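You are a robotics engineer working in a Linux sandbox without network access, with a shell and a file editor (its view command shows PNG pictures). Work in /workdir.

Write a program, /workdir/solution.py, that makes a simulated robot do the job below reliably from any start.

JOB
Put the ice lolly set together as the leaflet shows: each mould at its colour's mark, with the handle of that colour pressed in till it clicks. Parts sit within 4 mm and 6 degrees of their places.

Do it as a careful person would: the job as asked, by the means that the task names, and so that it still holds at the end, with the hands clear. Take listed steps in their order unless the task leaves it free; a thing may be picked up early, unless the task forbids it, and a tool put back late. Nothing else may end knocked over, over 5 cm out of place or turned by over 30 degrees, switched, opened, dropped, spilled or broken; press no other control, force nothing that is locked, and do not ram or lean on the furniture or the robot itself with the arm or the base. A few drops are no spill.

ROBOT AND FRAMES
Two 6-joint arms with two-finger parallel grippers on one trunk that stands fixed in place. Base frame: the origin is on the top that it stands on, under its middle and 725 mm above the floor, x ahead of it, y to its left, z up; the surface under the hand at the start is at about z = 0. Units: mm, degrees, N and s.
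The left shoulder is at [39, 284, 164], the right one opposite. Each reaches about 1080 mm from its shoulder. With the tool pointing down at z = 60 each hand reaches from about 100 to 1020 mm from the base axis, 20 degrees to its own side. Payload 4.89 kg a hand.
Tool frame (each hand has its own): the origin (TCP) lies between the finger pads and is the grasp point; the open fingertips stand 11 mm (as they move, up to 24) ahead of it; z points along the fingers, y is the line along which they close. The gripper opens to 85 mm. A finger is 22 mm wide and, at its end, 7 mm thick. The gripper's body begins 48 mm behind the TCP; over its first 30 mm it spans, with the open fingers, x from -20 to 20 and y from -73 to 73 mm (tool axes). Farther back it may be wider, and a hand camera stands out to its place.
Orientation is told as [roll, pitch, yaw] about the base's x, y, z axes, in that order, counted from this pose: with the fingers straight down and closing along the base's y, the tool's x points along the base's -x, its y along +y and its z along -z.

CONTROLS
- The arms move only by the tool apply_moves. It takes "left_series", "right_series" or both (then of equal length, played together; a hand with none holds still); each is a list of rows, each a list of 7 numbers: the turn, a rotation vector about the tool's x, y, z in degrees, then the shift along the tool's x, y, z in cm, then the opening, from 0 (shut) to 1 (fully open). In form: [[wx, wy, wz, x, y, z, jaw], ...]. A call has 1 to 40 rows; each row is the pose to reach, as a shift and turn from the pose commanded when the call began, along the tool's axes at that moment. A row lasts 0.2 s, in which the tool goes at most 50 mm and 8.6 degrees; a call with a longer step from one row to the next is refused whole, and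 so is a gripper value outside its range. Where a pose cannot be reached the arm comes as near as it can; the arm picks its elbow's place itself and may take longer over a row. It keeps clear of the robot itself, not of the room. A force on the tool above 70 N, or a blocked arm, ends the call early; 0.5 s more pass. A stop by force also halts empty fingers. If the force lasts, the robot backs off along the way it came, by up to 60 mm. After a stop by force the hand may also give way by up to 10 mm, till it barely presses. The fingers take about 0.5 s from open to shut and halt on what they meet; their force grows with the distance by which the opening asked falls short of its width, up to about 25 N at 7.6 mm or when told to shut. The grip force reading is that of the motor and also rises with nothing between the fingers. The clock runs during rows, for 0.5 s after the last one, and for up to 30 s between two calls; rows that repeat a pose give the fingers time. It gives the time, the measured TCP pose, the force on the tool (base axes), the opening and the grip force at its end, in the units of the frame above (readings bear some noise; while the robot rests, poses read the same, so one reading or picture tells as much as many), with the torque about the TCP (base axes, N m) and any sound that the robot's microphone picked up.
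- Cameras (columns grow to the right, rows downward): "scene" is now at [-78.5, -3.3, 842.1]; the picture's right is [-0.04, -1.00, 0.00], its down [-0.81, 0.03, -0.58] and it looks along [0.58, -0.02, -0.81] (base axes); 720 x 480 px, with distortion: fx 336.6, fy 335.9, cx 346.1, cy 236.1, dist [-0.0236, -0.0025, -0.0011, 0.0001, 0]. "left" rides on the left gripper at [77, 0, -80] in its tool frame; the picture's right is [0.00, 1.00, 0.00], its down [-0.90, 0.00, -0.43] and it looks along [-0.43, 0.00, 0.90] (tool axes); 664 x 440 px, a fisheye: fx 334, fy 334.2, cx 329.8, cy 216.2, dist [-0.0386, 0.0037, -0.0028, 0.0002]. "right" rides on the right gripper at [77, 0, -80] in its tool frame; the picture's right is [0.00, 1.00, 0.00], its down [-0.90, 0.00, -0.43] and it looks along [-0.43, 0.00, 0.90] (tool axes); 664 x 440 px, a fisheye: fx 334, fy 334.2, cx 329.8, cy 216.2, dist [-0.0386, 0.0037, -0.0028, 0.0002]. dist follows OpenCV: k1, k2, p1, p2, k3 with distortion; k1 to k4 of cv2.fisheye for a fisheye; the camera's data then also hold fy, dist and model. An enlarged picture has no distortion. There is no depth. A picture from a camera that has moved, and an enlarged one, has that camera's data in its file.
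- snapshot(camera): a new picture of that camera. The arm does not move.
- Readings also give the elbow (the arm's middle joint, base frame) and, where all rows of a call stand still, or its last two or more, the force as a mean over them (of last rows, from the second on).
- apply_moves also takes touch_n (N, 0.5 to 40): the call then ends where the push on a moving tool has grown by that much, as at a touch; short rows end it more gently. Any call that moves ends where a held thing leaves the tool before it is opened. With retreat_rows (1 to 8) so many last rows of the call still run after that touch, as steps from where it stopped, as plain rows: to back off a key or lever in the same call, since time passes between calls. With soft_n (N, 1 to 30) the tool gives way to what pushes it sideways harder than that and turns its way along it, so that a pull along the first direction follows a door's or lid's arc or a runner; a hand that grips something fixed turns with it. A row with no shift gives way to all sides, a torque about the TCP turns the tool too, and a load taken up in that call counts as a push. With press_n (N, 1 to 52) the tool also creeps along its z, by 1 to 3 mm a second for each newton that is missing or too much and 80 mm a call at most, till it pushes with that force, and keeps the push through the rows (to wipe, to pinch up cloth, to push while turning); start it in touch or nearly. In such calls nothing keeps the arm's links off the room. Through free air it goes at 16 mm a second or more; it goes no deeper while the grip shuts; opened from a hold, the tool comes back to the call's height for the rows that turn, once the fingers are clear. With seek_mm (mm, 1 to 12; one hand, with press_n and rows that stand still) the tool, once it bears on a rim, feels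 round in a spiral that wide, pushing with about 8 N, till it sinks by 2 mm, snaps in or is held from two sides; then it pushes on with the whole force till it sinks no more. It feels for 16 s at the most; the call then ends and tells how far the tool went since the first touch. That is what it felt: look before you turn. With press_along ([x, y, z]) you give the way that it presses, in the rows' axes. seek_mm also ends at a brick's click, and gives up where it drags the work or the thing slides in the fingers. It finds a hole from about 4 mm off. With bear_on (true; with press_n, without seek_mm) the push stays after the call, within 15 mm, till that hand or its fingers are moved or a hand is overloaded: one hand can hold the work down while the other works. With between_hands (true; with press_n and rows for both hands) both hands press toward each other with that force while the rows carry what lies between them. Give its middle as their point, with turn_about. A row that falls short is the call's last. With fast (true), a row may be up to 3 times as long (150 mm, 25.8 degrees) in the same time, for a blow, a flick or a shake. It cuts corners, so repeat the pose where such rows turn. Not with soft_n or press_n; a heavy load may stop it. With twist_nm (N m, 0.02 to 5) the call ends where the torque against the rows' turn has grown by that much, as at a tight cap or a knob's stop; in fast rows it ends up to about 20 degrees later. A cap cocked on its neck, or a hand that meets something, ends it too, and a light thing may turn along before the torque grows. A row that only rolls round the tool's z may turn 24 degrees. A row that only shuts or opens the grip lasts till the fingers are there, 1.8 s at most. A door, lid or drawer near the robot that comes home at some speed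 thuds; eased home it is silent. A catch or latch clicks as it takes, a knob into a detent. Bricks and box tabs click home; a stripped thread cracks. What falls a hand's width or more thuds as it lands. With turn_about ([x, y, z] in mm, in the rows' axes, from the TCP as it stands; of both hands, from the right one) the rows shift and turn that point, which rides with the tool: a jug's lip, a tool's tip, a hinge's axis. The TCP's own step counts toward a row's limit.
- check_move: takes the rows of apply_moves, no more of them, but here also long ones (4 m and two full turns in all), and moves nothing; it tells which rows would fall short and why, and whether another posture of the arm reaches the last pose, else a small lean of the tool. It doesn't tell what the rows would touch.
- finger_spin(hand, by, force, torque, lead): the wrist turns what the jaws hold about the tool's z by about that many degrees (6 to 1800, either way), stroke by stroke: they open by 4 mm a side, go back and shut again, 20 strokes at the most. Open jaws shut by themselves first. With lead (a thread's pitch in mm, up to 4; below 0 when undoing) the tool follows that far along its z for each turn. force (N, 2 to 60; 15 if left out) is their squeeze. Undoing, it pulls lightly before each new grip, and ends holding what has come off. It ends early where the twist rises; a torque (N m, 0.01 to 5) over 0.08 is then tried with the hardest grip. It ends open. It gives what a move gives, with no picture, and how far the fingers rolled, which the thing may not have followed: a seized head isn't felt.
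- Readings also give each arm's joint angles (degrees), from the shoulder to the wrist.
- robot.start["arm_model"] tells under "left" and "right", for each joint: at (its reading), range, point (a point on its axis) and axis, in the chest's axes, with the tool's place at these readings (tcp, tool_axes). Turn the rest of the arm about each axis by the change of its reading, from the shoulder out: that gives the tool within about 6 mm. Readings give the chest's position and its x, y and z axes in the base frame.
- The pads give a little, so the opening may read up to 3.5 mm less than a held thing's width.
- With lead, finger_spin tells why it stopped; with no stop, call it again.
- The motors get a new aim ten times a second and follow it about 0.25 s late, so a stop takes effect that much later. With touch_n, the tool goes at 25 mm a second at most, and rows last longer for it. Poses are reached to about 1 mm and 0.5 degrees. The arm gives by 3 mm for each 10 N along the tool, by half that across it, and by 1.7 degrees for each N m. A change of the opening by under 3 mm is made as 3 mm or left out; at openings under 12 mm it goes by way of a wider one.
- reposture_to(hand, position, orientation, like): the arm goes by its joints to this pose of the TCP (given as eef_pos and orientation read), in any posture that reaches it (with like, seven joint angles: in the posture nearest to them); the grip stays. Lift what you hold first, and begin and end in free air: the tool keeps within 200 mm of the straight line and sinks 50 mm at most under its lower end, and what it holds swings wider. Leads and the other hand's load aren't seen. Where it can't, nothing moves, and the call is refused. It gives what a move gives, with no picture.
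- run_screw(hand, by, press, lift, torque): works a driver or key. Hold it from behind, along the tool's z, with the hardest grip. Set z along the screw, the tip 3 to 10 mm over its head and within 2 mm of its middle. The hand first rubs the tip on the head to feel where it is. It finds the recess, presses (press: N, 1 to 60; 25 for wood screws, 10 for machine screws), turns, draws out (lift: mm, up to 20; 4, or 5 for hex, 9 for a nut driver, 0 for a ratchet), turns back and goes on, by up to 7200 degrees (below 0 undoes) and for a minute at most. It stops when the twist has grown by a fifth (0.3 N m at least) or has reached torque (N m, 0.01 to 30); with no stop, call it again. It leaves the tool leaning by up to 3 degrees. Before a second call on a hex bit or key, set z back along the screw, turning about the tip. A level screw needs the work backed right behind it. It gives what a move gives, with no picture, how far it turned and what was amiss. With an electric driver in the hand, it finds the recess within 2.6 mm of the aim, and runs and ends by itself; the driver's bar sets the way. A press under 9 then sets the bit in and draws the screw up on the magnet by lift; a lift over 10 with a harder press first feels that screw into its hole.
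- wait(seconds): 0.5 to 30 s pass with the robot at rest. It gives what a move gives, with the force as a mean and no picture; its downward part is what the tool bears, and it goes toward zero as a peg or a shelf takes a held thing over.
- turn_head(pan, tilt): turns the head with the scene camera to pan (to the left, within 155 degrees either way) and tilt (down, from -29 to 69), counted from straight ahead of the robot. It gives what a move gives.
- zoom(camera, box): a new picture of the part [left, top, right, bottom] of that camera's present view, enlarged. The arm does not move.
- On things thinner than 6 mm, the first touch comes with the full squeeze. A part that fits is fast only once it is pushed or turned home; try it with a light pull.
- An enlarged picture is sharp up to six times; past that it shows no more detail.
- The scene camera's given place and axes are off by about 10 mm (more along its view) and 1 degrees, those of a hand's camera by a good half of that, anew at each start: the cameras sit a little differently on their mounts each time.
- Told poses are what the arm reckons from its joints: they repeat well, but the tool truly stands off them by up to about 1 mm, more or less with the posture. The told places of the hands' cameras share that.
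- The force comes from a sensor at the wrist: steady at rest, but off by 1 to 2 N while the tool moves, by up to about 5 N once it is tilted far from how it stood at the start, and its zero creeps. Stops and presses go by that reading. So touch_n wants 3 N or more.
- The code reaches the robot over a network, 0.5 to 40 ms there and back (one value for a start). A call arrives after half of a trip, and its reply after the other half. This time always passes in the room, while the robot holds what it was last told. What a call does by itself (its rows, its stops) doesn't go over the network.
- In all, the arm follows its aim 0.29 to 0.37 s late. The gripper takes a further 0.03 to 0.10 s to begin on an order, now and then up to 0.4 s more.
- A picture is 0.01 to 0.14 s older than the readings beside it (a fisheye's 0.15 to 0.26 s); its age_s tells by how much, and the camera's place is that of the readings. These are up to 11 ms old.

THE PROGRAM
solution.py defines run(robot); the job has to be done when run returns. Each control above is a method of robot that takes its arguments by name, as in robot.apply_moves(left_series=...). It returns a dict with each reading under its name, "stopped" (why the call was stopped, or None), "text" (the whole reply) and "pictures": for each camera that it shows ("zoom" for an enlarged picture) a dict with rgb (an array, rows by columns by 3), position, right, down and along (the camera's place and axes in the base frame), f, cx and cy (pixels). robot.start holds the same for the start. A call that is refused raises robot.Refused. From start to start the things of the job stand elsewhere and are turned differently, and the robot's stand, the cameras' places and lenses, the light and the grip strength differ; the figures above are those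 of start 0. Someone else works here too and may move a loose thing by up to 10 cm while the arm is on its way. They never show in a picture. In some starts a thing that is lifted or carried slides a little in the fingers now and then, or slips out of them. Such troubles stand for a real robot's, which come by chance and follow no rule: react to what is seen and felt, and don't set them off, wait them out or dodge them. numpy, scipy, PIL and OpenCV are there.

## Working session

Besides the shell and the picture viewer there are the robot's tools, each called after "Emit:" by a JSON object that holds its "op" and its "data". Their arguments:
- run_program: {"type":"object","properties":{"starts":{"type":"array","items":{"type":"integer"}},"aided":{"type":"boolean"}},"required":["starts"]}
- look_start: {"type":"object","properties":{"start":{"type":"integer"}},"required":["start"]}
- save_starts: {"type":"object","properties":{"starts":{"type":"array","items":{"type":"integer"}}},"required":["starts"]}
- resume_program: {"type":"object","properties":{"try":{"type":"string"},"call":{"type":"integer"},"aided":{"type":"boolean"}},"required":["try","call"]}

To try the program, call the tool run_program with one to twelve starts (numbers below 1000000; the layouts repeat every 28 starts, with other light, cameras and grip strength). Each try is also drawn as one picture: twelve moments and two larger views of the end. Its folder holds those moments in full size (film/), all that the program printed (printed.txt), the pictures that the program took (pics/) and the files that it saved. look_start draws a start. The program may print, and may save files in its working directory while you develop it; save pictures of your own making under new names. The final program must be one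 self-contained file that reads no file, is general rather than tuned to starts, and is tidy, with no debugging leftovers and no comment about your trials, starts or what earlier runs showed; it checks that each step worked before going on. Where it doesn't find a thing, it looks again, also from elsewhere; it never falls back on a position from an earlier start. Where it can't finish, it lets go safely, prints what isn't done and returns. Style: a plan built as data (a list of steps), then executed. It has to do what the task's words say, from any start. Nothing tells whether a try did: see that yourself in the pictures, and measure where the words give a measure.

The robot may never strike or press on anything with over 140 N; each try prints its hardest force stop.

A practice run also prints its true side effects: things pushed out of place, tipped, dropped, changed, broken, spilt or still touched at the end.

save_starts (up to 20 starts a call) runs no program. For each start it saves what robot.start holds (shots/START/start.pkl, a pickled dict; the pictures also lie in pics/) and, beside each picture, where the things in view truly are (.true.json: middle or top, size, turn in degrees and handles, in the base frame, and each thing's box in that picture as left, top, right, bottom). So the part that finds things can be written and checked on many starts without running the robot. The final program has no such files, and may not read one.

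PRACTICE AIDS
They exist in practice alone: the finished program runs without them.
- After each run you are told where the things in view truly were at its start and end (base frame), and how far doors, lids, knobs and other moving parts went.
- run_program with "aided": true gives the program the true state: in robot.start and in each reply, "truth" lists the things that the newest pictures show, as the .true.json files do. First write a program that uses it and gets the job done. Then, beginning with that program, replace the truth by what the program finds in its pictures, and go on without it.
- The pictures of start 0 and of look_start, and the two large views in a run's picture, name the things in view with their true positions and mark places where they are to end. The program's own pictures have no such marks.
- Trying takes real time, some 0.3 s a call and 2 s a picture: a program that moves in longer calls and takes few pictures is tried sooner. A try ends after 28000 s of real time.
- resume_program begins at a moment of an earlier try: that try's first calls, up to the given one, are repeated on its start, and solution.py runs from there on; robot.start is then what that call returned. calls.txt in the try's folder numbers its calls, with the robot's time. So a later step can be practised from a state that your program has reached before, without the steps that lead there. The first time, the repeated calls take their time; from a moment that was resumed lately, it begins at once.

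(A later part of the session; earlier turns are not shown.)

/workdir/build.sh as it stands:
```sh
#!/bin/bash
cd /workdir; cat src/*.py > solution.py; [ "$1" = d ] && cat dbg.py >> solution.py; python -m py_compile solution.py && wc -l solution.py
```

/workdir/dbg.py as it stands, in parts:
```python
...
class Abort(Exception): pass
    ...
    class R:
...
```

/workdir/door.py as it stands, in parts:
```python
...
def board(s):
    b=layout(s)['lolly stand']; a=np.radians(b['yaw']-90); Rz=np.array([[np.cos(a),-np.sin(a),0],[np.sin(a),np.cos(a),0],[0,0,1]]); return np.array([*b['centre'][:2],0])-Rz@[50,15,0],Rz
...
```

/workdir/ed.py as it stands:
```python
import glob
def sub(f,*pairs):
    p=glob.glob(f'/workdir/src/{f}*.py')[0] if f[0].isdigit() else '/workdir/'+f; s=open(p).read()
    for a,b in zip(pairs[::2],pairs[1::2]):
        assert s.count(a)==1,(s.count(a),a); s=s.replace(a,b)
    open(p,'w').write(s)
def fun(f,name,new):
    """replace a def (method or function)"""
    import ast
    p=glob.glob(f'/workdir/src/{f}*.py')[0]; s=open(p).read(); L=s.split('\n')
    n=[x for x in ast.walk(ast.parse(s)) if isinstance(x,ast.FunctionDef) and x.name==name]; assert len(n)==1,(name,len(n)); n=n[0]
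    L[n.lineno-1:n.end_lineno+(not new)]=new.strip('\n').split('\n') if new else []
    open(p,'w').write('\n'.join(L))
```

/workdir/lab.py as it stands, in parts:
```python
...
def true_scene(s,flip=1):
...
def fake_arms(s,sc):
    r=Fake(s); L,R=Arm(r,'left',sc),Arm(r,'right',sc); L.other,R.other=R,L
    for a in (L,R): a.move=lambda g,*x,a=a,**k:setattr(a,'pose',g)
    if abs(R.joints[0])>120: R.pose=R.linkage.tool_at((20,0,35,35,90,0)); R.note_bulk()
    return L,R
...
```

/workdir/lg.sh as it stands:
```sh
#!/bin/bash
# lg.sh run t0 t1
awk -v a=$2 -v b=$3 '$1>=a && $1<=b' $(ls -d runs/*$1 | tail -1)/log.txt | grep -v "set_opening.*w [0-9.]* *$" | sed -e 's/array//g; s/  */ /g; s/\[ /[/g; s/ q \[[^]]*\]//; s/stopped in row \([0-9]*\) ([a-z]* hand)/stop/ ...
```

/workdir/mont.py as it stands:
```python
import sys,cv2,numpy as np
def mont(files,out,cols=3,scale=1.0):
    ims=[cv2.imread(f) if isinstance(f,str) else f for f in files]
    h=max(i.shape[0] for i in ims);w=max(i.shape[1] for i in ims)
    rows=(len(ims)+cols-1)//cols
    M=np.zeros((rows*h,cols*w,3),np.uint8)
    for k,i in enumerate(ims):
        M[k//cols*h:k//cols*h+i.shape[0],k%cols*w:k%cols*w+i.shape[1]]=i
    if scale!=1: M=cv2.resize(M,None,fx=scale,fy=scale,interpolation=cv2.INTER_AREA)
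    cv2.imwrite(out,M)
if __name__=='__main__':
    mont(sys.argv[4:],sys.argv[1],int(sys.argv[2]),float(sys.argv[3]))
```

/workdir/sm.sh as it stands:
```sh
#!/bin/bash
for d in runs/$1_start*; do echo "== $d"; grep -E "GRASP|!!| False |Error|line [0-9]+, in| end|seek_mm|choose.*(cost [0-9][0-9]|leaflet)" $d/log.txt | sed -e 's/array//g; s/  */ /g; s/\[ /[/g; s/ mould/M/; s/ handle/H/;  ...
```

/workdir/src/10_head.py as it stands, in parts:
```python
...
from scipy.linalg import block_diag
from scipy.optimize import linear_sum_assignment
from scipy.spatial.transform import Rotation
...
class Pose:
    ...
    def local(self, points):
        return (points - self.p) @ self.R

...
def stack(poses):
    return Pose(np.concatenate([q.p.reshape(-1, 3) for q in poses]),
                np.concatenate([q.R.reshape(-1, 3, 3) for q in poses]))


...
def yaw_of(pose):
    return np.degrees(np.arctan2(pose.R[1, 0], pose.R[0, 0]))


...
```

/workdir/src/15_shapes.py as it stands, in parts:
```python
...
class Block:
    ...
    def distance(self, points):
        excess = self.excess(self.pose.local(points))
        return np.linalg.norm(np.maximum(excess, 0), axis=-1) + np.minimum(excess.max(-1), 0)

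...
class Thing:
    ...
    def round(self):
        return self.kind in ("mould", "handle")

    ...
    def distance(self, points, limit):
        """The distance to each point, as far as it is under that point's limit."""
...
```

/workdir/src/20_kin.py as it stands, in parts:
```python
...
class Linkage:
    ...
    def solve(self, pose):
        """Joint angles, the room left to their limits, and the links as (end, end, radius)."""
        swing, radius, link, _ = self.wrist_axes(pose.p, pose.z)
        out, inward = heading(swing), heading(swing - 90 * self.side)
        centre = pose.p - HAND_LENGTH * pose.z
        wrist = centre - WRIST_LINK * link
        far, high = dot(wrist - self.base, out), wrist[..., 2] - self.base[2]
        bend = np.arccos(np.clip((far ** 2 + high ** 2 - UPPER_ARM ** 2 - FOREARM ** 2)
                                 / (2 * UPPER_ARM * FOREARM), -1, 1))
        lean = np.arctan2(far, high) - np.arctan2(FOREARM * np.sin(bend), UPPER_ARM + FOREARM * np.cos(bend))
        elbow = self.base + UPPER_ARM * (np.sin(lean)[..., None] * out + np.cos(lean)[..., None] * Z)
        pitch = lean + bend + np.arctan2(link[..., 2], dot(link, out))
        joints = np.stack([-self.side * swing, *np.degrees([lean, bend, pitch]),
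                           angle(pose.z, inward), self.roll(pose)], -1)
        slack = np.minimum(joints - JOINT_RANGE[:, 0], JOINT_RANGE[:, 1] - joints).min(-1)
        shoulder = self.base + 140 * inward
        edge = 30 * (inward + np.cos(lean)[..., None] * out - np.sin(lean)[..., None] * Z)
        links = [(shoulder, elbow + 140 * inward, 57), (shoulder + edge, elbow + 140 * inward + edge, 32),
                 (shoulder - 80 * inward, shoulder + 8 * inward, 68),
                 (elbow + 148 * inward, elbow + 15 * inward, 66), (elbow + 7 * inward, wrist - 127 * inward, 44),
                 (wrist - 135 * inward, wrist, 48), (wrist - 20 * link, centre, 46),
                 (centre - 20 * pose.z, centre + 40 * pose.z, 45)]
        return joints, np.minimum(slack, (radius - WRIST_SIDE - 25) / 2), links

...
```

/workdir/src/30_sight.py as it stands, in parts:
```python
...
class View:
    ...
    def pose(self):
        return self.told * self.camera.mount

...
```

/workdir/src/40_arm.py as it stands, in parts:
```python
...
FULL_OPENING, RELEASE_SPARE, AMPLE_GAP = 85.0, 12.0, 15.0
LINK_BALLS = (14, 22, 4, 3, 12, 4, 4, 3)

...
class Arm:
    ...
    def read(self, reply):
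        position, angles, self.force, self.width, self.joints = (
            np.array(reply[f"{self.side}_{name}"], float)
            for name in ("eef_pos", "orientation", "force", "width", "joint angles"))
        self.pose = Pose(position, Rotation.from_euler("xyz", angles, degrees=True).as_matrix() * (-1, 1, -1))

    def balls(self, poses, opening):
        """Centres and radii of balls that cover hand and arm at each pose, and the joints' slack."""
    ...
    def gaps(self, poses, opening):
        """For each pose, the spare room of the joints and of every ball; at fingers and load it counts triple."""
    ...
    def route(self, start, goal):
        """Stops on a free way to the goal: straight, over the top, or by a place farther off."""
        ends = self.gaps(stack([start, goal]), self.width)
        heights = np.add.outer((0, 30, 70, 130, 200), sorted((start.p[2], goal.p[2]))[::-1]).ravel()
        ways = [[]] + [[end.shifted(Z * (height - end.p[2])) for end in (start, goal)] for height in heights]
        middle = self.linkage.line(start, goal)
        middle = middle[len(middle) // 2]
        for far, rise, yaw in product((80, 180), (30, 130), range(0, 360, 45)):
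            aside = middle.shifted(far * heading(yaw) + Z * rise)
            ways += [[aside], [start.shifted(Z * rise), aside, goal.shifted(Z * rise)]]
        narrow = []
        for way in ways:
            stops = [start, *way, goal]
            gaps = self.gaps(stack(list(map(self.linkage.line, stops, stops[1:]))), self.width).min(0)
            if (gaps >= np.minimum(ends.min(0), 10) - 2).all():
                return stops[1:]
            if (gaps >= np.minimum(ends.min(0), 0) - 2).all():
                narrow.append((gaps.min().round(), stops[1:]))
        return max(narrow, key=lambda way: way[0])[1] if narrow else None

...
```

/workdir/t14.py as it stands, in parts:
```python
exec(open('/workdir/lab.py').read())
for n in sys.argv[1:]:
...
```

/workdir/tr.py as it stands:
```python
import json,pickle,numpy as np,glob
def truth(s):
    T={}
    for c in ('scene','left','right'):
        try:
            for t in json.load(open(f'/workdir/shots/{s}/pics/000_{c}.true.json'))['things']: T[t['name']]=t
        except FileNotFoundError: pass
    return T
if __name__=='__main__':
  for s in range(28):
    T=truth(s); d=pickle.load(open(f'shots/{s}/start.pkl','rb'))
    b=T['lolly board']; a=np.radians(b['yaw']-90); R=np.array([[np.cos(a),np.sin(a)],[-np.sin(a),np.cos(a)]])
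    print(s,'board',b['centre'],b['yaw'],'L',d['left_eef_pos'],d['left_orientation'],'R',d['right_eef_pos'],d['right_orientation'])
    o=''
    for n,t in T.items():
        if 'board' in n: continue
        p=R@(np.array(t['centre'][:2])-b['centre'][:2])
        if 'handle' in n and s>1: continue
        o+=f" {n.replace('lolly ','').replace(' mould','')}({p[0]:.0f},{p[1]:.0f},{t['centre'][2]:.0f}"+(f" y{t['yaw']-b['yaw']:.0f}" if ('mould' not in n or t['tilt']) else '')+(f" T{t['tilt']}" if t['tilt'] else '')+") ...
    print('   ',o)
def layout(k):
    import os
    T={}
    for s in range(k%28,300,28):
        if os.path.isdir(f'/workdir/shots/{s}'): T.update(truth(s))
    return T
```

View /workdir/m.png

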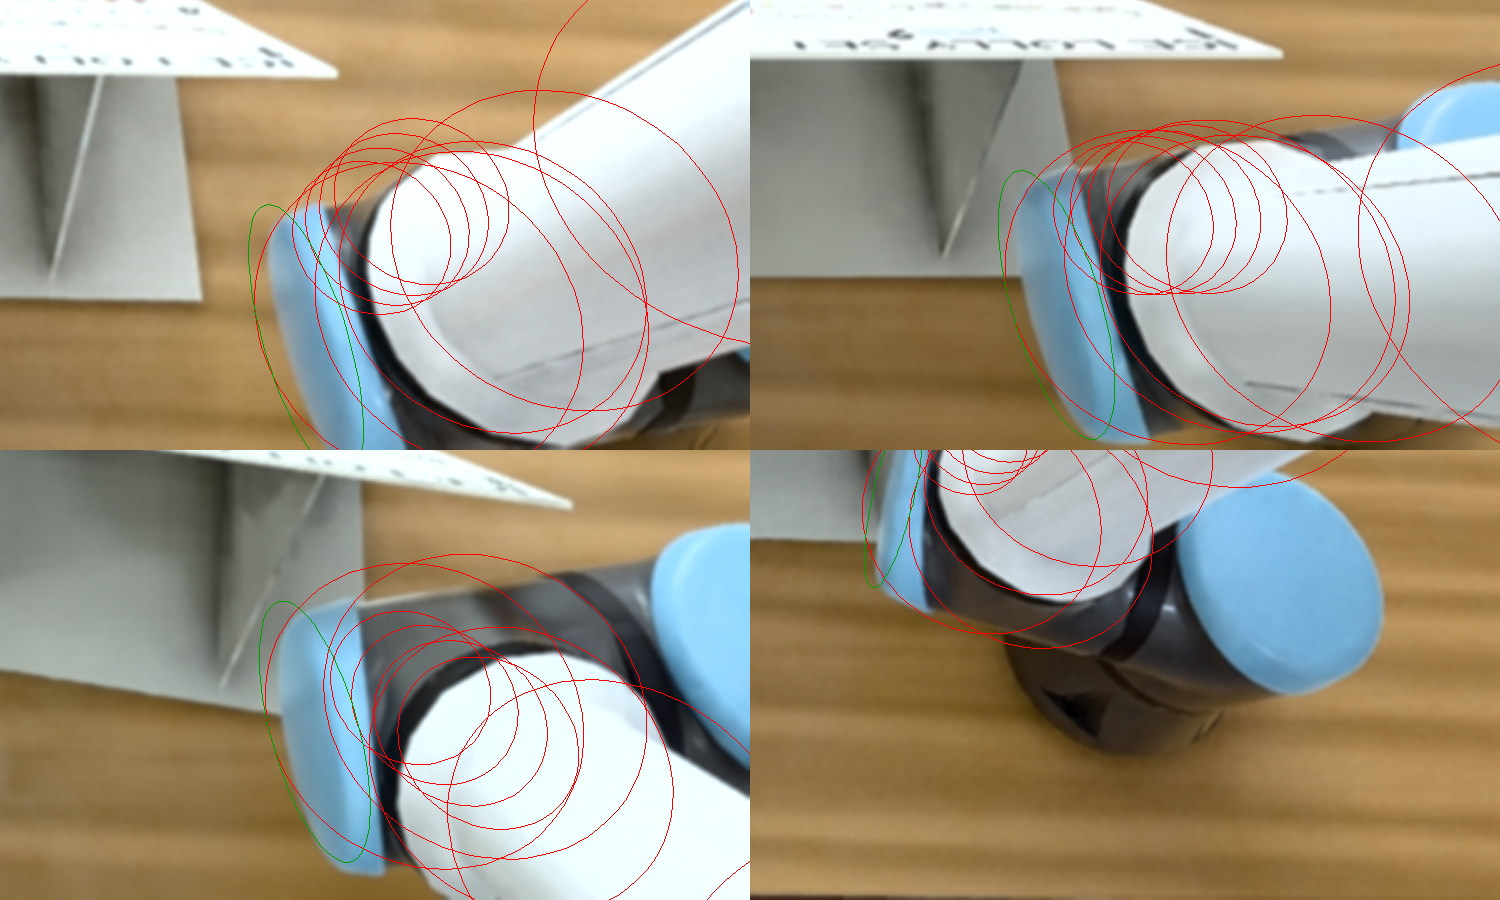

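```bash
cd /workdir && cat > e1.py <<'EOF'
from ed import *
sub('20','edge = 30 * (','edge = 43 * (','elbow + 140 * inward + edge, 32)','elbow + 140 * inward + edge, 25)','shoulder + 8 * inward, 68)','shoulder, 68)')
sub('40','(14, 22, 4,','(14, 26, 4,')
EOF
python e1.py; (timeout 560 python t4.py 26 $(seq 0 2 24) > o1.txt & timeout 560 python t4.py $(seq 1 2 27) > o2.txt; wait; cat o1.txt o2.txt | sed -e 's/XXX(relay XXX clear/(/; s/ [a-z]*:R0>0\/[0-9]*//g; s/ [a-z]*:L15>15\/[0-9]*//g')
```

```text
26/1 gap 29 rm:( L36>36/13 by 150 then R0>0/4) om_:L30>60/27 24s
26/-1 gap 29 rm:( L36>36/13 by 150 then R0>0/4) om_:R60>30/18 19s
0/1 gap 24 rm:L30>30/12 6s
2/1 gap 2 rm:L30>30/13 4s
4/1 gap 81 om:L30>30/10 4s
6/1 gap 66 rm:( L31>31/17 by 120 then R0>0/4) 20s
8/1 gap 61 rm_:( L36>36/48 by 120 then R0>90/39) 17s
8/-1 gap 61 rm_:( L36>36/26 by 120 then R60>30/17) 22s
10/1 gap -3 rm:R45>45/24 om:( L41>41/14 by 150 then R0>0/4) 25s
12/1 gap 9 rm:L30>30/11 3s
14/1 gap 13 rm_:( L31>31/45 by 120 then R0>90/37) oh:R30>30/16 yh:R15>15/11 gh:R15>15/11 25s
14/-1 gap 13 rm_:( L31>31/25 by 120 then R60>30/18) oh:R30>30/16 yh:R15>15/11 gh:R15>15/11 28s
16/1 gap 43 rm:L30>30/13 4s
18/1 gap 6 6s
20/1 gap 31 6s
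22/1 gap 1 rm:L30>30/9 om_:( L36>36/23 by 60 then R60>30/19) 21s
22/-1 gap 1 rm:L30>30/9 om_:L30>60/29 3s
24/1 gap -9 2s
1/1 gap 4 rm_:XXX(relay L30>30/63 clear XXX) 18s
1/-1 gap 4 rm_:L30>60/28 6s
3/1 gap 21 3s
5/1 gap 43 om:L30>30/9 5s
7/1 gap 3 om:L30>30/9 4s
9/1 gap 14 rm_:( L31>31/32 by 60 then R30>60/26) 10s
9/-1 gap 14 rm_:( L31>31/23 by 90 then R60>30/17) 16s
11/1 gap 41 6s
13/1 gap 41 rm:L45>45/12 om:L45>45/17 7s
15/1 gap 56 rm_:( L36>36/27 by 120 then R60>30/17) 33s
15/-1 gap 56 rm_:( L48>48/37 by -60 then L30>60/25) 19s
17/1 gap -3 om_:XXX(relay L30>60/27 clear XXX) 19s
17/-1 gap -3 om_:XXX(relay L30>30/57 clear XXX) 23s
19/1 gap -1 om:L30>30/9 5s
21/1 gap 6 rm:L45>45/16 om:L45>45/13 7s
23/1 gap 21 rm_:( L31>31/36 by 60 then R30>60/30) 13s
23/-1 gap 21 rm_:( L31>31/24 by 90 then R60>30/18) 21s
25/1 gap 34 rm:( L36>36/11 by 90 then R0>0/4) 16s
27/1 gap 2 3s
```

```bash
cd /workdir && cat > t12.py <<'EOF'
exec(open('/workdir/lab.py').read())
for s in (24,10,17,19,2,22,27,7,1,18,21,12):
    sc=true_scene(s); L,R=fake_arms(s,sc); c,r,_=R.balls(stack([R.pose]),85); d=sc.leaflet.distance(c[0],r+99)-r; k=d.argmin()
    print(s,k,d[k].round(),'tube',d[32:46].min().round(),R.joints[:2],sc.leaflet.pose.p,yaw_of(sc.leaflet.pose).round(),sc.leaflet.pose.local(c[0,k]),[x.distance(sc.leaflet.pose.local(c[0,k])).round() for x in sc.leaflet.solids].index((d[k]+r[k]).round()), sc.board.pose.local(sc.leaflet.pose.p))
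EOF
python t12.py
```

```text
24 52 -9.0 tube 17.0 [ 5.5 -4. ] [ 178. -242.    0.] 41.0 [-70.3  71.2 268.8] 0 [-295.6    2.8    0. ]
10 52 -3.0 tube 17.0 [-15.8  -0.9] [ 229. -141.    0.] -1.0 [ -77.4 -115.3  266.7] 0 [-271.    9.    0.]
17 51 -3.0 tube 24.0 [ 3.4 -6. ] [ 218. -268.    0.] 43.0 [-76.3 116.  253.1] 0 [-285.7  -43.8    0. ]
19 51 -1.0 tube 26.0 [  7.  -16.7] [ 178. -268.    0.] 37.0 [-79.6  99.6 257.8] 0 [-314.   -15.6    0. ]
2 53 2.0 tube 17.0 [-1. 10.] [ 197. -128.    0.] 5.0 [ -80.3 -103.6  273.9] 0 [-303.  -78.    0.]
22 53 1.0 tube 28.0 [ 4.8 12.1] [212. -22.   0.] -6.0 [ -78.2 -219.5  271.4] 0 [-288.   28.    0.]
27 51 2.0 tube 30.0 [ 2.3 -7.2] [ 185. -223.    0.] 43.0 [-82.1  59.1 253.8] 0 [-277.4   11.5    0. ]
7 52 3.0 tube 28.0 [10.1  1. ] [ 258. -345.    0.] 36.0 [-84.1 200.8 265.2] 0 [-311.8 -126.6    0. ]
1 51 4.0 tube 32.0 [13.6 -9.9] [ 169. -243.    0.] 44.0 [-84.7  92.2 255.1] 0 [-302.6    8.5    0. ]
18 52 6.0 tube 33.0 [ 5.8 -2.7] [ 241. -267.    0.] 47.0 [-86.3 140.7 267.9] 0 [-268.7  -59.4    0. ]
21 50 6.0 tube 34.0 [ -1.5 -25.4] [ 189. -251.    0.] 38.0 [-81.9  81.4 243.7] 0 [-294.2   89.1    0. ]
12 53 9.0 tube 30.0 [-4.1 11.6] [194. -43.   0.] 10.0 [ -88.7 -186.6  271.9] 0 [-306.    7.    0.]
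```

```bash
cd /workdir && cat > e1.py <<'EOF'
from ed import *
sub('10','from scipy.optimize','from scipy.ndimage import minimum_filter1d\nfrom scipy.optimize')
sub('40','''        ends = self.gaps(stack([start, goal]), self.width)
''','''        ends = minimum_filter1d(self.gaps(stack([start, goal]), self.width).min(0), 3)
''','np.minimum(ends.min(0), 10)','np.minimum(ends, 10)','np.minimum(ends.min(0), 0)','np.minimum(ends, 0)')
EOF
python e1.py; ./lg.sh 019_start26 175 225 200 | grep -v travel; ./lg.sh 019_start26 300 372 200 | grep -v travel;  ./lg.sh 019_start26 500 535 200 | grep -v travel; ./lg.sh 019_start14 295 322 200 | grep -v travel
```

```text
 177 # follow_part [19] True 0.86 red mould: err [2. -0.9 -0.7] tilt 2.9/0
 177 # comes_to_rest [19] False 0.86 red mould: err [2. -0.9 -0.7] tilt 2.9/0
 184 # comes_to_rest [19, 20, 21] True 0.85 red mould: err [0.5 0.3 0. ] tilt 0.0/0
 184 # mouth 0.49 red mould: err [0.5 0.3 0. ] tilt 0.0/0
 188 r lower [480.5 -512.7 65. ] d [0. 0.1 -0.5] tilt 0 F [0.7 -0.2 0.4] w 55.2 {'touch_n': 6} 
 192 r pick_up [480.5 -512.6 160.6] d [0. 0.2 0.2] tilt 0 F [0.7 -0.1 -0.6] w 34.7 
 195 # check_grasp [22] True 0.67 red mould: err [-0.4 0.9 0.5] tilt 0.8/0
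 195 grasp red mould true slide [-0.3 0.9 -0.1] 0 seen [0. 0. 0.] 0.0
 196 # seat [22] True 0.77 stand: err [1.1 -1.3] tilt 0.0/0 yaw 0.11
 199 r drive_home [551.3 -266.4 136.6] d [-0.2 -0.1 0.3] tilt 1 F [0.6 0. 0.5] w 34.7 
 200 r drive_home [551.3 -266.4 136.6] d [-0.1 -0.1 0.1] tilt 0 F [0.4 -0.3 0.2] w 34.7 
 203 r lower [551.3 -266.4 84.6] d [-0.2 0.5 35.6] tilt 0 F [1. 0. 0.9] w 34.7 {'touch_n': 8.0} ['stop: touch; the commanded pose now l']
 217 r press [551.1 -265.9 120.2] d [-1.3 1.3 -34.8] tilt 0 F [0.5 0. 0.9] w 34.4 {'press_n': 10, 'seek_mm': 4} ['the right tool went since the first touch: [-1.6, 1.5, -34.9]', 'stop: it sank and bea
 220 r release [549.8 -264.5 181.4] d [0. -0.3 0. ] tilt 0 F [0.5 -0.2 -0.7] w 47.6 
 221 # seat [23] True 0.93 red mould: err [0.9 -0.7 -0. ] tilt 0.0/0
 225 # follow_part [25] True 0.96 orange mould: err [0.7 -1.2 1. ] tilt 93.6/90
 334 r press [551.2 -220.8 133.4] d [2.3 -1.8 -3.2] tilt 31 F [2. 6. 8.] w 34.4 {'press_n': 10, 'seek_mm': 4} ['the right tool went since the first touch: [2.3, -2.2, -3.1]']
 337 r ease_off [553.5 -222.6 133.3] d [-0.5 0. -3.1] tilt 31 F [1.1 4. 0.1] w 34.4 {'touch_n': 40} 
 340 r seat [553. -222.6 194.9] d [-0.6 -0.5 -0.1] tilt 30 F [0.1 0.6 -1.4] w 33.9 
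 342 # check_grasp [36] True 0.73 orange mould: err [-0.4 0.1 -1.2] tilt 2.1/1
 342 GRASP orange mould true slide [-2.5 -0.4 -1.8] 1 seen [-2.1 0. -0.7] 2.1
 342 # seat [36] True 0.77 stand: err [0.5 -0.3] tilt 0.0/0 yaw 0.11
 346 r drive_home [551.8 -220.7 147.5] d [0.3 -0.2 -0.8] tilt 28 F [-0.2 0.4 -0.6] w 33.9 
 347 r drive_home [551.8 -220.7 147.5] d [-0.3 -0.2 0.3] tilt 28 F [-0.1 1. -0.6] w 33.9 
 351 r lower [551.8 -220.7 95.5] d [0.2 0.9 34.1] tilt 28 F [-0.2 1.2 0.1] w 33.9 {'touch_n': 8.0} ['stop: touch; the commanded pose now l']
 368 r press [552. -219.8 129.6] d [-1.1 0.2 -32.3] tilt 29 F [-0.3 0.9 -0.1] w 33.9 {'press_n': 10, 'seek_mm': 4} ['the right tool went since the first touch: [-1.3, 0.5, -32.7]', 'stop: it sank and 
 371 r release [550.9 -219.6 193.2] d [0. 0. -0.2] tilt 29 F [-0.4 0.8 -1.5] w 47.3 
 372 # seat [37] True 0.96 orange mould: err [-0. -0.5 -0. ] tilt 0.0/0
 502 r lower [549.8 -5.9 85.2] d [0.4 0.3 35.3] tilt 0 F [1.2 0.8 0.3] w 35.3 {'touch_n': 8.0} ['stop: touch; the commanded pose now l']
 531 r press [550.2 -5.6 120.5] d [-0.8 3.2 -34.6] tilt 2 F [0.9 -0.2 1.2] w 35.3 {'press_n': 10, 'seek_mm': 4} ['the right tool went since the first touch: [-0.7, 3.2, -34.7]', 'stop: it sank and bea
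 534 r release [549.3 -2.4 181.9] d [0.6 -0.1 0.1] tilt 2 F [0.5 -0.3 -0.7] w 47.3 
 535 # seat [53] True 0.87 purple mould: err [-0.6 -0.4 -0. ] tilt 0.0/0
 296 r pick_up [390.3 -349.4 173.2] d [0.1 -1. -0.8] tilt 0 F [-1.3 0. 0.3] w 34.1 
 300 # check_grasp [35] True 0.80 orange mould: err [0.1 0.3 -0.1] tilt 0.6/0
 300 grasp orange mould true slide [-0.7 0. -0.3] 0 seen [0. 0. 0.] 0.0
 300 # seat [35] True 0.83 stand: err [0.3 1. ] tilt 0.0/0 yaw -0.09
 304 r drive_home [550.1 -112.5 137.2] d [-0.1 0.2 0.2] tilt 0 F [-0.7 0.3 0.9] w 34.1 
 306 r drive_home [550.1 -112.5 137.2] d [-0.1 0.2 0.1] tilt 1 F [-1.4 0.2 0.7] w 34.1 
 309 r lower [550.1 -112.5 85.2] d [-0.1 -0.7 36. ] tilt 1 F [-0.6 0. 2. ] w 34.1 {'touch_n': 8.0} ['stop: touch; the commanded pose now l']
 319 r press [550. -113.2 121.2] d [0. 1.2 -33.8] tilt 0 F [-0.4 -0.5 1.9] w 34.1 {'press_n': 10, 'seek_mm': 4} ['the right tool went since the first touch: [-0.2, 0.9, -33.6]', 'stop: it sank and bea
 322 r release [550. -112. 183.4] d [0.1 0. -0.1] tilt 0 F [-1.3 -0.6 0.3] w 47.2 
```

```bash
cd /workdir && ./build.sh d
```

```text
1625 solution.py
```

Emit:
{"op": "run_program", "data": {"starts": [24,17,13,23,22,21,2,3], "aided": true}}

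```text
start 24: the program ran to its end; ended at 478 s after 270 calls; force stops 0; side effects: none; picture: runs/020_start24/film.png
truly, at the start (base frame, mm): lolly frame middle [269.0, -71.0, 30.0], turned 135.0 degrees; red lolly mould middle [617.0, -250.0, 48.0], turned 76.0 degrees; orange lolly mould middle [569.0, -363.0, 36.0], turned 107.0 degrees; yellow lolly mould middle [477.0, -173.0, 48.0], turned 135.0 degrees; green lolly mould middle [424.0, -226.0, 48.0], turned 135.0 degrees; blue lolly mould middle [474.0, -276.0, 48.0], turned 135.0 degrees; purple lolly mould middle [527.0, -223.0, 48.0], turned 135.0 degrees; red lolly handle middle [187.0, 95.0, 64.0], turned 135.0 degrees; orange lolly handle middle [255.0, 255.0, 64.0], turned 135.0 degrees; yellow lolly handle middle [198.0, 198.0, 64.0], turned 135.0 degrees; green lolly handle middle [301.0, 209.0, 64.0], turned 135.0 degrees; blue lolly handle middle [141.0, 141.0, 64.0], turned 135.0 degrees; purple lolly handle middle [244.0, 152.0, 64.0], turned 135.0 degrees; lolly stand middle [414.0, 11.0, 39.0], turned 135.0 degrees; lolly leaflet middle [178.0, -242.0, 133.0], turned 131.0 degrees; lolly board middle [389.0, -35.0, 33.0], turned 135.0 degrees
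truly, at the end (base frame, mm): lolly frame middle [414.0, 11.0, 56.0], turned 135.0 degrees; red lolly mould middle [506.0, -81.0, 58.0], turned 77.0 degrees; orange lolly mould middle [468.0, -44.0, 58.0], turned 122.0 degrees; yellow lolly mould middle [431.0, -7.0, 58.0], turned 157.0 degrees; green lolly mould middle [396.0, 31.0, 58.0], turned 150.0 degrees; blue lolly mould middle [359.0, 68.0, 58.0], turned 150.0 degrees; purple lolly mould middle [322.0, 104.0, 58.0], turned 150.0 degrees; red lolly handle middle [506.0, -81.0, 86.0], turned 150.0 degrees; orange lolly handle middle [468.0, -44.0, 86.0], turned 105.0 degrees; yellow lolly handle middle [431.0, -7.0, 86.0], turned 120.0 degrees; green lolly handle middle [396.0, 31.0, 86.0], turned 120.0 degrees; blue lolly handle middle [359.0, 68.0, 86.0], turned 150.0 degrees; purple lolly handle middle [322.0, 104.0, 86.0], turned 131.0 degrees
The lolly set is put together.

start 17: the program ran to its end; ended at 577 s after 308 calls; force stops 0; side effects: none; picture: runs/020_start17/film.png
truly, at the start (base frame, mm): lolly frame middle [269.0, -71.0, 30.0], turned 135.0 degrees; red lolly mould middle [655.0, -301.0, 36.0], turned 98.0 degrees; orange lolly mould middle [597.0, -410.0, 18.0], turned 48.0 degrees; yellow lolly mould middle [477.0, -173.0, 48.0], turned 135.0 degrees; green lolly mould middle [424.0, -226.0, 48.0], turned 135.0 degrees; blue lolly mould middle [474.0, -276.0, 48.0], turned 135.0 degrees; purple lolly mould middle [527.0, -223.0, 48.0], turned 135.0 degrees; red lolly handle middle [187.0, 95.0, 64.0], turned 135.0 degrees; orange lolly handle middle [255.0, 255.0, 64.0], turned 135.0 degrees; yellow lolly handle middle [198.0, 198.0, 64.0],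 turned 135.0 degrees; green lolly handle middle [301.0, 209.0, 64.0], turned 135.0 degrees; blue lolly handle middle [141.0, 141.0, 64.0], turned 135.0 degrees; purple lolly handle middle [244.0, 152.0, 64.0], turned 135.0 degrees; lolly stand middle [414.0, 11.0, 39.0], turned 135.0 degrees; lolly leaflet middle [218.0, -268.0, 133.0], turned 133.0 degrees; lolly board middle [389.0, -35.0, 33.0], turned 135.0 degrees
truly, at the end (base frame, mm): lolly frame middle [413.0, 11.0, 56.0], turned 135.0 degrees; red lolly mould middle [505.0, -80.0, 58.0], turned 98.0 degrees; orange lolly mould middle [469.0, -43.0, 58.0], turned 161.0 degrees; yellow lolly mould middle [432.0, -8.0, 58.0], turned 120.0 degrees; green lolly mould middle [395.0, 28.0, 58.0], turned 150.0 degrees; blue lolly mould middle [357.0, 66.0, 58.0], turned 135.0 degrees; purple lolly mould middle [322.0, 103.0, 58.0], turned 135.0 degrees; red lolly handle middle [505.0, -80.0, 86.0], turned 150.0 degrees; orange lolly handle middle [469.0, -43.0, 86.0], turned 105.0 degrees; yellow lolly handle middle [432.0, -8.0, 86.0], turned 119.0 degrees; green lolly handle middle [395.0, 28.0, 86.0], turned 120.0 degrees; blue lolly handle middle [357.0, 66.0, 86.0], turned 150.0 degrees; purple lolly handle middle [322.0, 103.0, 86.0], turned 135.0 degrees
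The lolly set is put together.

start 13: the program ran to its end; ended at 500 s after 281 calls; force stops 0; side effects: none; picture: runs/020_start13/film.png
truly, at the start (base frame, mm): lolly frame middle [339.0, -141.0, 30.0], turned 135.0 degrees; red lolly mould middle [709.0, -370.0, 36.0], turned 69.0 degrees; orange lolly mould middle [631.0, -467.0, 36.0], turned -97.0 degrees; yellow lolly mould middle [548.0, -244.0, 48.0], turned 135.0 degrees; green lolly mould middle [495.0, -297.0, 48.0], turned 135.0 degrees; blue lolly mould middle [544.0, -346.0, 48.0], turned 135.0 degrees; purple lolly mould middle [598.0, -293.0, 48.0], turned 135.0 degrees; red lolly handle middle [258.0, 25.0, 64.0], turned 135.0 degrees; orange lolly handle middle [325.0, 184.0, 64.0], turned 135.0 degrees; yellow lolly handle middle [269.0, 127.0, 64.0], turned 135.0 degrees; green lolly handle middle [371.0, 138.0, 64.0], turned 135.0 degrees; blue lolly handle middle [212.0, 71.0, 64.0], turned 135.0 degrees; purple lolly handle middle [315.0, 81.0, 64.0], turned 135.0 degrees; lolly leaflet middle [335.0, -396.0, 133.0], turned 137.0 degrees; lolly stand middle [484.0, -60.0, 39.0], turned 135.0 degrees; lolly board middle [460.0, -106.0, 33.0], turned 135.0 degrees
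truly, at the end (base frame, mm): lolly frame middle [485.0, -61.0, 56.0], turned 135.0 degrees; red lolly mould middle [576.0, -153.0, 58.0], turned 55.0 degrees; orange lolly mould middle [540.0, -116.0, 58.0], turned -98.0 degrees; yellow lolly mould middle [502.0, -80.0, 58.0], turned 150.0 degrees; green lolly mould middle [467.0, -44.0, 58.0], turned 149.0 degrees; blue lolly mould middle [428.0, -6.0, 58.0], turned 150.0 degrees; purple lolly mould middle [393.0, 32.0, 58.0], turned 150.0 degrees; red lolly handle middle [576.0, -153.0, 86.0], turned 151.0 degrees; orange lolly handle middle [540.0, -116.0, 86.0], turned 119.0 degrees; yellow lolly handle middle [502.0, -80.0, 86.0], turned 135.0 degrees; green lolly handle middle [467.0, -44.0, 86.0], turned 119.0 degrees; blue lolly handle middle [428.0, -6.0, 86.0], turned 150.0 degrees; purple lolly handle middle [393.0, 32.0, 86.0], turned 135.0 degrees
The lolly set is put together.

start 23: the program ran to its end; ended at 676 s after 362 calls; force stops 0; side effects: none; picture: runs/020_start23/film.png
truly, at the start (base frame, mm): lolly frame middle [390.0, -90.0, 30.0], turned 90.0 degrees; red lolly mould middle [446.0, -532.0, 17.0], turned 2.0 degrees; orange lolly mould middle [373.0, -548.0, 36.0], turned -42.0 degrees; yellow lolly mould middle [465.0, -310.0, 48.0], turned 90.0 degrees; green lolly mould middle [390.0, -310.0, 48.0], turned 90.0 degrees; blue lolly mould middle [390.0, -380.0, 48.0], turned 90.0 degrees; purple lolly mould middle [465.0, -380.0, 48.0], turned 90.0 degrees; red lolly handle middle [450.0, 85.0, 64.0], turned 90.0 degrees; orange lolly handle middle [610.0, 150.0, 64.0], turned 90.0 degrees; yellow lolly handle middle [530.0, 150.0, 64.0],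 turned 90.0 degrees; green lolly handle middle [610.0, 85.0, 64.0], turned 90.0 degrees; blue lolly handle middle [450.0, 150.0, 64.0], turned 90.0 degrees; purple lolly handle middle [530.0, 85.0, 64.0], turned 90.0 degrees; lolly stand middle [550.0, -135.0, 39.0], turned 90.0 degrees; lolly board middle [500.0, -150.0, 33.0], turned 90.0 degrees; lolly leaflet middle [188.0, -50.0, 133.0], turned 94.0 degrees
truly, at the end (base frame, mm): lolly frame middle [551.0, -135.0, 56.0], turned 90.0 degrees; red lolly mould middle [551.0, -264.0, 58.0], turned -150.0 degrees; orange lolly mould middle [551.0, -213.0, 58.0], turned 3.0 degrees; yellow lolly mould middle [551.0, -160.0, 58.0], turned 113.0 degrees; green lolly mould middle [550.0, -109.0, 58.0], turned 91.0 degrees; blue lolly mould middle [550.0, -57.0, 58.0], turned 135.0 degrees; purple lolly mould middle [551.0, -5.0, 58.0], turned 120.0 degrees; red lolly handle middle [432.0, -144.0, 34.0], turned -25.0 degrees; orange lolly handle middle [551.0, -213.0, 86.0], turned 60.0 degrees; yellow lolly handle middle [551.0, -160.0, 86.0], turned 61.0 degrees; green lolly handle middle [550.0, -109.0, 86.0], turned 75.0 degrees; blue lolly handle middle [550.0, -57.0, 86.0], turned 74.0 degrees; purple lolly handle middle [551.0, -5.0, 86.0], turned 90.0 degrees; lolly board middle [500.0, -150.0, 33.0], turned 90.0 degrees; lolly stand middle [550.0, -135.0, 39.0], turned 90.0 degrees; lolly leaflet middle [183.0, -50.0, 133.0], turned 94.0 degrees
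red handle clicked in: the red handle does not go in
red handle clicked in: no hand can get at the red handle
red handle clicked in: no hand can get at the red handle
red handle clicked in: no hand can get at the red handle
ABORT

start 22: the program ran to its end; ended at 636 s after 330 calls; force stops 0; side effects: none; picture: runs/020_start22/film.png
truly, at the start (base frame, mm): lolly frame middle [390.0, 10.0, 30.0], turned 90.0 degrees; red lolly mould middle [480.0, -429.0, 36.0], turned -131.0 degrees; orange lolly mould middle [446.0, -435.0, 17.0], turned -177.0 degrees; yellow lolly mould middle [465.0, -210.0, 48.0], turned 90.0 degrees; green lolly mould middle [390.0, -210.0, 48.0], turned 90.0 degrees; blue lolly mould middle [390.0, -280.0, 48.0], turned 90.0 degrees; purple lolly mould middle [465.0, -280.0, 48.0], turned 90.0 degrees; red lolly handle middle [450.0, 185.0, 64.0], turned 90.0 degrees; orange lolly handle middle [610.0, 250.0, 64.0], turned 90.0 degrees; yellow lolly handle middle [530.0, 250.0, 64.0], turned 90.0 degrees; green lolly handle middle [610.0, 185.0, 64.0], turned 90.0 degrees; blue lolly handle middle [450.0, 250.0, 64.0], turned 90.0 degrees; purple lolly handle middle [530.0, 185.0, 64.0], turned 90.0 degrees; lolly stand middle [550.0, -35.0, 39.0], turned 90.0 degrees; lolly board middle [500.0, -50.0, 33.0], turned 90.0 degrees
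truly, at the end (base frame, mm): lolly frame middle [551.0, -35.0, 56.0], turned 90.0 degrees; red lolly mould middle [550.0, -165.0, 58.0], turned -116.0 degrees; orange lolly mould middle [551.0, -114.0, 58.0], turned 150.0 degrees; yellow lolly mould middle [550.0, -61.0, 58.0], turned 104.0 degrees; green lolly mould middle [550.0, -10.0, 58.0], turned 105.0 degrees; blue lolly mould middle [550.0, 42.0, 58.0], turned 120.0 degrees; purple lolly mould middle [550.0, 95.0, 58.0], turned 120.0 degrees; red lolly handle middle [550.0, -165.0, 86.0], turned 60.0 degrees; orange lolly handle middle [551.0, -114.0, 86.0], turned 60.0 degrees; yellow lolly handle middle [550.0, -61.0, 86.0], turned 59.0 degrees; green lolly handle middle [550.0, -10.0, 86.0], turned 74.0 degrees; blue lolly handle middle [550.0, 42.0, 86.0], turned 75.0 degrees; purple lolly handle middle [550.0, 95.0, 86.0], turned 75.0 degrees
The lolly set is put together.

start 21: the program ran to its end; ended at 478 s after 273 calls; force stops 0; side effects: none; picture: runs/020_start21/film.png
truly, at the start (base frame, mm): lolly frame middle [339.0, -141.0, 30.0], turned 135.0 degrees; red lolly mould middle [733.0, -379.0, 36.0], turned -51.0 degrees; orange lolly mould middle [673.0, -412.0, 36.0], turned 119.0 degrees; yellow lolly mould middle [548.0, -244.0, 48.0], turned 135.0 degrees; green lolly mould middle [495.0, -297.0, 48.0], turned 135.0 degrees; blue lolly mould middle [544.0, -346.0, 48.0], turned 135.0 degrees; purple lolly mould middle [634.0, -260.0, 48.0], turned 10.0 degrees; red lolly handle middle [258.0, 25.0, 64.0], turned 135.0 degrees; orange lolly handle middle [325.0, 184.0, 64.0], turned 135.0 degrees; yellow lolly handle middle [269.0, 127.0, 64.0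], turned 135.0 degrees; green lolly handle middle [371.0, 138.0, 64.0], turned 135.0 degrees; blue lolly handle middle [212.0, 71.0, 64.0], turned 135.0 degrees; purple lolly handle middle [315.0, 81.0, 64.0], turned 135.0 degrees; lolly leaflet middle [189.0, -251.0, 133.0], turned 128.0 degrees; lolly stand middle [484.0, -60.0, 39.0], turned 135.0 degrees; lolly board middle [460.0, -106.0, 33.0], turned 135.0 degrees
truly, at the end (base frame, mm): lolly frame middle [485.0, -61.0, 56.0], turned 135.0 degrees; red lolly mould middle [578.0, -153.0, 58.0], turned -52.0 degrees; orange lolly mould middle [540.0, -116.0, 58.0], turned 104.0 degrees; yellow lolly mould middle [502.0, -79.0, 58.0], turned 150.0 degrees; green lolly mould middle [467.0, -42.0, 58.0], turned 150.0 degrees; blue lolly mould middle [430.0, -4.0, 58.0], turned 150.0 degrees; purple lolly mould middle [393.0, 30.0, 58.0], turned 40.0 degrees; red lolly handle middle [578.0, -153.0, 86.0], turned 149.0 degrees; orange lolly handle middle [540.0, -116.0, 86.0], turned 120.0 degrees; yellow lolly handle middle [502.0, -79.0, 86.0], turned 136.0 degrees; green lolly handle middle [467.0, -42.0, 86.0], turned 120.0 degrees; blue lolly handle middle [430.0, -4.0, 86.0], turned 150.0 degrees; purple lolly handle middle [393.0, 30.0, 86.0], turned 134.0 degrees
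The lolly set is put together.

start 2: the program ran to its end; ended at 489 s after 273 calls; force stops 0; side effects: none; picture: runs/020_start2/film.png
truly, at the start (base frame, mm): lolly frame middle [390.0, 10.0, 30.0], turned 90.0 degrees; red lolly mould middle [486.0, -440.0, 36.0], turned -80.0 degrees; orange lolly mould middle [399.0, -421.0, 36.0], turned 65.0 degrees; yellow lolly mould middle [465.0, -210.0, 48.0], turned 90.0 degrees; green lolly mould middle [390.0, -210.0, 48.0], turned 90.0 degrees; blue lolly mould middle [390.0, -280.0, 48.0], turned 90.0 degrees; purple lolly mould middle [465.0, -280.0, 48.0], turned 90.0 degrees; red lolly handle middle [450.0, 185.0, 64.0], turned 90.0 degrees; orange lolly handle middle [610.0, 250.0, 64.0], turned 90.0 degrees; yellow lolly handle middle [530.0, 250.0, 64.0], turned 90.0 degrees; green lolly handle middle [610.0, 185.0, 64.0], turned 90.0 degrees; blue lolly handle middle [450.0, 250.0, 64.0], turned 90.0 degrees; purple lolly handle middle [530.0, 185.0, 64.0], turned 90.0 degrees; lolly board middle [500.0, -50.0, 33.0], turned 90.0 degrees; lolly stand middle [550.0, -35.0, 39.0], turned 90.0 degrees
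truly, at the end (base frame, mm): lolly frame middle [549.0, -35.0, 56.0], turned 90.0 degrees; red lolly mould middle [550.0, -165.0, 58.0], turned -63.0 degrees; orange lolly mould middle [550.0, -113.0, 58.0], turned 79.0 degrees; yellow lolly mould middle [549.0, -61.0, 58.0], turned 90.0 degrees; green lolly mould middle [550.0, -8.0, 58.0], turned 105.0 degrees; blue lolly mould middle [549.0, 42.0, 58.0], turned 91.0 degrees; purple lolly mould middle [549.0, 95.0, 58.0], turned 120.0 degrees; red lolly handle middle [550.0, -165.0, 86.0], turned 59.0 degrees; orange lolly handle middle [550.0, -113.0, 86.0], turned 60.0 degrees; yellow lolly handle middle [549.0, -61.0, 86.0], turned 60.0 degrees; green lolly handle middle [550.0, -8.0, 86.0], turned 74.0 degrees; blue lolly handle middle [549.0, 42.0, 86.0], turned 75.0 degrees; purple lolly handle middle [549.0, 95.0, 86.0], turned 75.0 degrees
The lolly set is put together.

start 3: the program ran to its end; ended at 552 s after 320 calls; force stops 0; side effects: none; picture: runs/020_start3/film.png
truly, at the start (base frame, mm): lolly frame middle [390.0, 10.0, 30.0], turned 90.0 degrees; red lolly mould middle [415.0, -416.0, 36.0], turned -42.0 degrees; orange lolly mould middle [390.0, -350.0, 48.0], turned 90.0 degrees; yellow lolly mould middle [481.0, -169.0, 48.0], turned 1.0 degrees; green lolly mould middle [390.0, -210.0, 48.0], turned 90.0 degrees; blue lolly mould middle [390.0, -280.0, 48.0], turned 90.0 degrees; purple lolly mould middle [502.0, -305.0, 48.0], turned 126.0 degrees; red lolly handle middle [450.0, 185.0, 64.0], turned 90.0 degrees; orange lolly handle middle [610.0, 250.0, 64.0], turned 90.0 degrees; yellow lolly handle middle [530.0, 250.0, 64.0], turned 90.0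 degrees; green lolly handle middle [610.0, 185.0, 64.0], turned 90.0 degrees; blue lolly handle middle [450.0, 250.0, 64.0], turned 90.0 degrees; purple lolly handle middle [530.0, 185.0, 64.0], turned 90.0 degrees; lolly board middle [500.0, -50.0, 33.0], turned 90.0 degrees; lolly stand middle [550.0, -35.0, 39.0], turned 90.0 degrees
truly, at the end (base frame, mm): lolly frame middle [550.0, -35.0, 56.0], turned 90.0 degrees; red lolly mould middle [550.0, -164.0, 58.0], turned -27.0 degrees; orange lolly mould middle [550.0, -112.0, 58.0], turned 120.0 degrees; yellow lolly mould middle [551.0, -60.0, 58.0], turned 16.0 degrees; green lolly mould middle [550.0, -9.0, 58.0], turned 121.0 degrees; blue lolly mould middle [550.0, 44.0, 58.0], turned 120.0 degrees; purple lolly mould middle [549.0, 94.0, 58.0], turned -173.0 degrees; red lolly handle middle [550.0, -164.0, 86.0], turned 60.0 degrees; orange lolly handle middle [550.0, -112.0, 86.0], turned 59.0 degrees; yellow lolly handle middle [551.0, -60.0, 86.0], turned 60.0 degrees; green lolly handle middle [461.0, -9.0, 34.0], turned 56.0 degrees; blue lolly handle middle [550.0, 44.0, 86.0], turned 84.0 degrees; purple lolly handle middle [549.0, 94.0, 86.0], turned 70.0 degrees; lolly board middle [500.0, -50.0, 33.0], turned 90.0 degrees; lolly stand middle [550.0, -35.0, 39.0], turned 90.0 degrees; lolly leaflet middle [194.0, -50.0, 133.0], turned 94.0 degrees
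orange mould to its mark: the orange mould slipped out of the fingers
green handle clicked in: the green handle does not go in
green handle clicked in: the green handle is not where it was
green handle clicked in: no hand can get at the green handle
ABORT
```

```bash
cd /workdir; ./sm.sh 020
```

```text
== runs/020_start13
 138 == choose redM left 45>45 cost 12 [576.2 -152.3 58. ]
 174 == choose orangeM left 45>45 cost 18 [539.7 -115.7 58. ]
 227 GRASP yellowM  [-0.1 -0.5 7.9] 1 seen [-0.1 0. 7.8] 0.1
 329 l seek [-1.6, 0.4, -34.1]
 631 end
== runs/020_start17
 196 l seek [1.7, 0.4, -32.9]
 230 == choose orangeM left 30>30 cost 58 [296.6 -42.4 29.4]
 287 == choose orangeM left 45>45 cost 19 [467.9 -44.2 58. ]
 695 end
== runs/020_start2
 148 == choose redM left 30>30 cost 14 [549.4 -164.4 58. ]
 254 l seek [-0.3, -0.1, -33.5]
 596 end
== runs/020_start21
 136 == choose redM left 45>45 cost 16 [575.1 -151.7 58. ]
 168 == choose orangeM left 45>45 cost 12 [539.5 -114.8 58. ]
 351 l seek [-1.3, -0.2, -34.1]
 592 end
== runs/020_start22
 248 == choose orangeM right 60>30 cost 18 [551.1 -113.2 58. ]
 714 end
== runs/020_start23
 175 == choose redM right 30>60 cost 29 [550. -263.3 58. ]
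 450 == choose redH right 0>0 cost 11 [549.6 -262.7 86. ]
 480 GRASP redH  [-0.3 0.6 -2. ] 1 seen [-1.2 0. -1.8] 1.9
 501 !! TROUBLE the redH does not go in
 514 !! MOVED redH [551.0, -262.0, 186.0] [432.0, -144.0, 34.0] 111
 515 !! lose catch_up redH: err [-1.6 54. 19.6] tilt 0.6/111
 517 # identify [55, 54] False redH: None true ([432.0, -144.0, 34.0], 111)
 538 !! TROUBLE no hand can get at the redH
 762 !! TROUBLE no hand can get at the redH
 784 !! TROUBLE no hand can get at the redH
 784 end
== runs/020_start24
 572 end
== runs/020_start3
 187 !! lose __init__ orangeM: err [-0.2 0.6 70.8] tilt 0.0/0
 187 !! TROUBLE the orangeM slipped out of the fingers
 196 # identify [20, 19] False orangeM: None true ([390.0, -350.0, 48.0], 0)
 524 !! MOVED greenH [610.0, 185.0, 64.0] [556.0, 16.0, 170.0] 12
 524 # check_grasp [55] False 0.07 greenH: err [6.9 -3.7 15.1] tilt 0.4/12
 524 GRASP greenH  [0.3 7.9 15.1] 12 seen [0. 0. 0.] 0.0
 538 # check_grasp [56] False 0.09 greenH: err [8.3 -3.8 14.1] tilt 0.1/15
 538 GRASP greenH  [0.8 9.1 14.1] 15 seen [0. 0. 0.] 0.0
 551 # check_grasp [57] False 0.09 greenH: err [8.9 -3.2 14.9] tilt 0.2/15
 551 GRASP greenH  [1.7 9.3 14.9] 15 seen [0. 0. 0.] 0.0
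 562 !! TROUBLE the greenH does not go in
 575 !! MOVED greenH [554.0, 17.0, 171.0] [461.0, -9.0, 34.0] 111
 580 # follow_part [60] False 0.02 greenH: err [-31.2 19.5 34. ] tilt 0.4/111
 580 !! lose __init__ greenH: err [-31.2 19.5 34. ] tilt 0.4/111
 580 !! TROUBLE the greenH is not where it was
 584 # identify [63, 62] False greenH: None true ([461.0, -9.0, 34.0], 111)
 686 !! TROUBLE no hand can get at the greenH
 686 end
```

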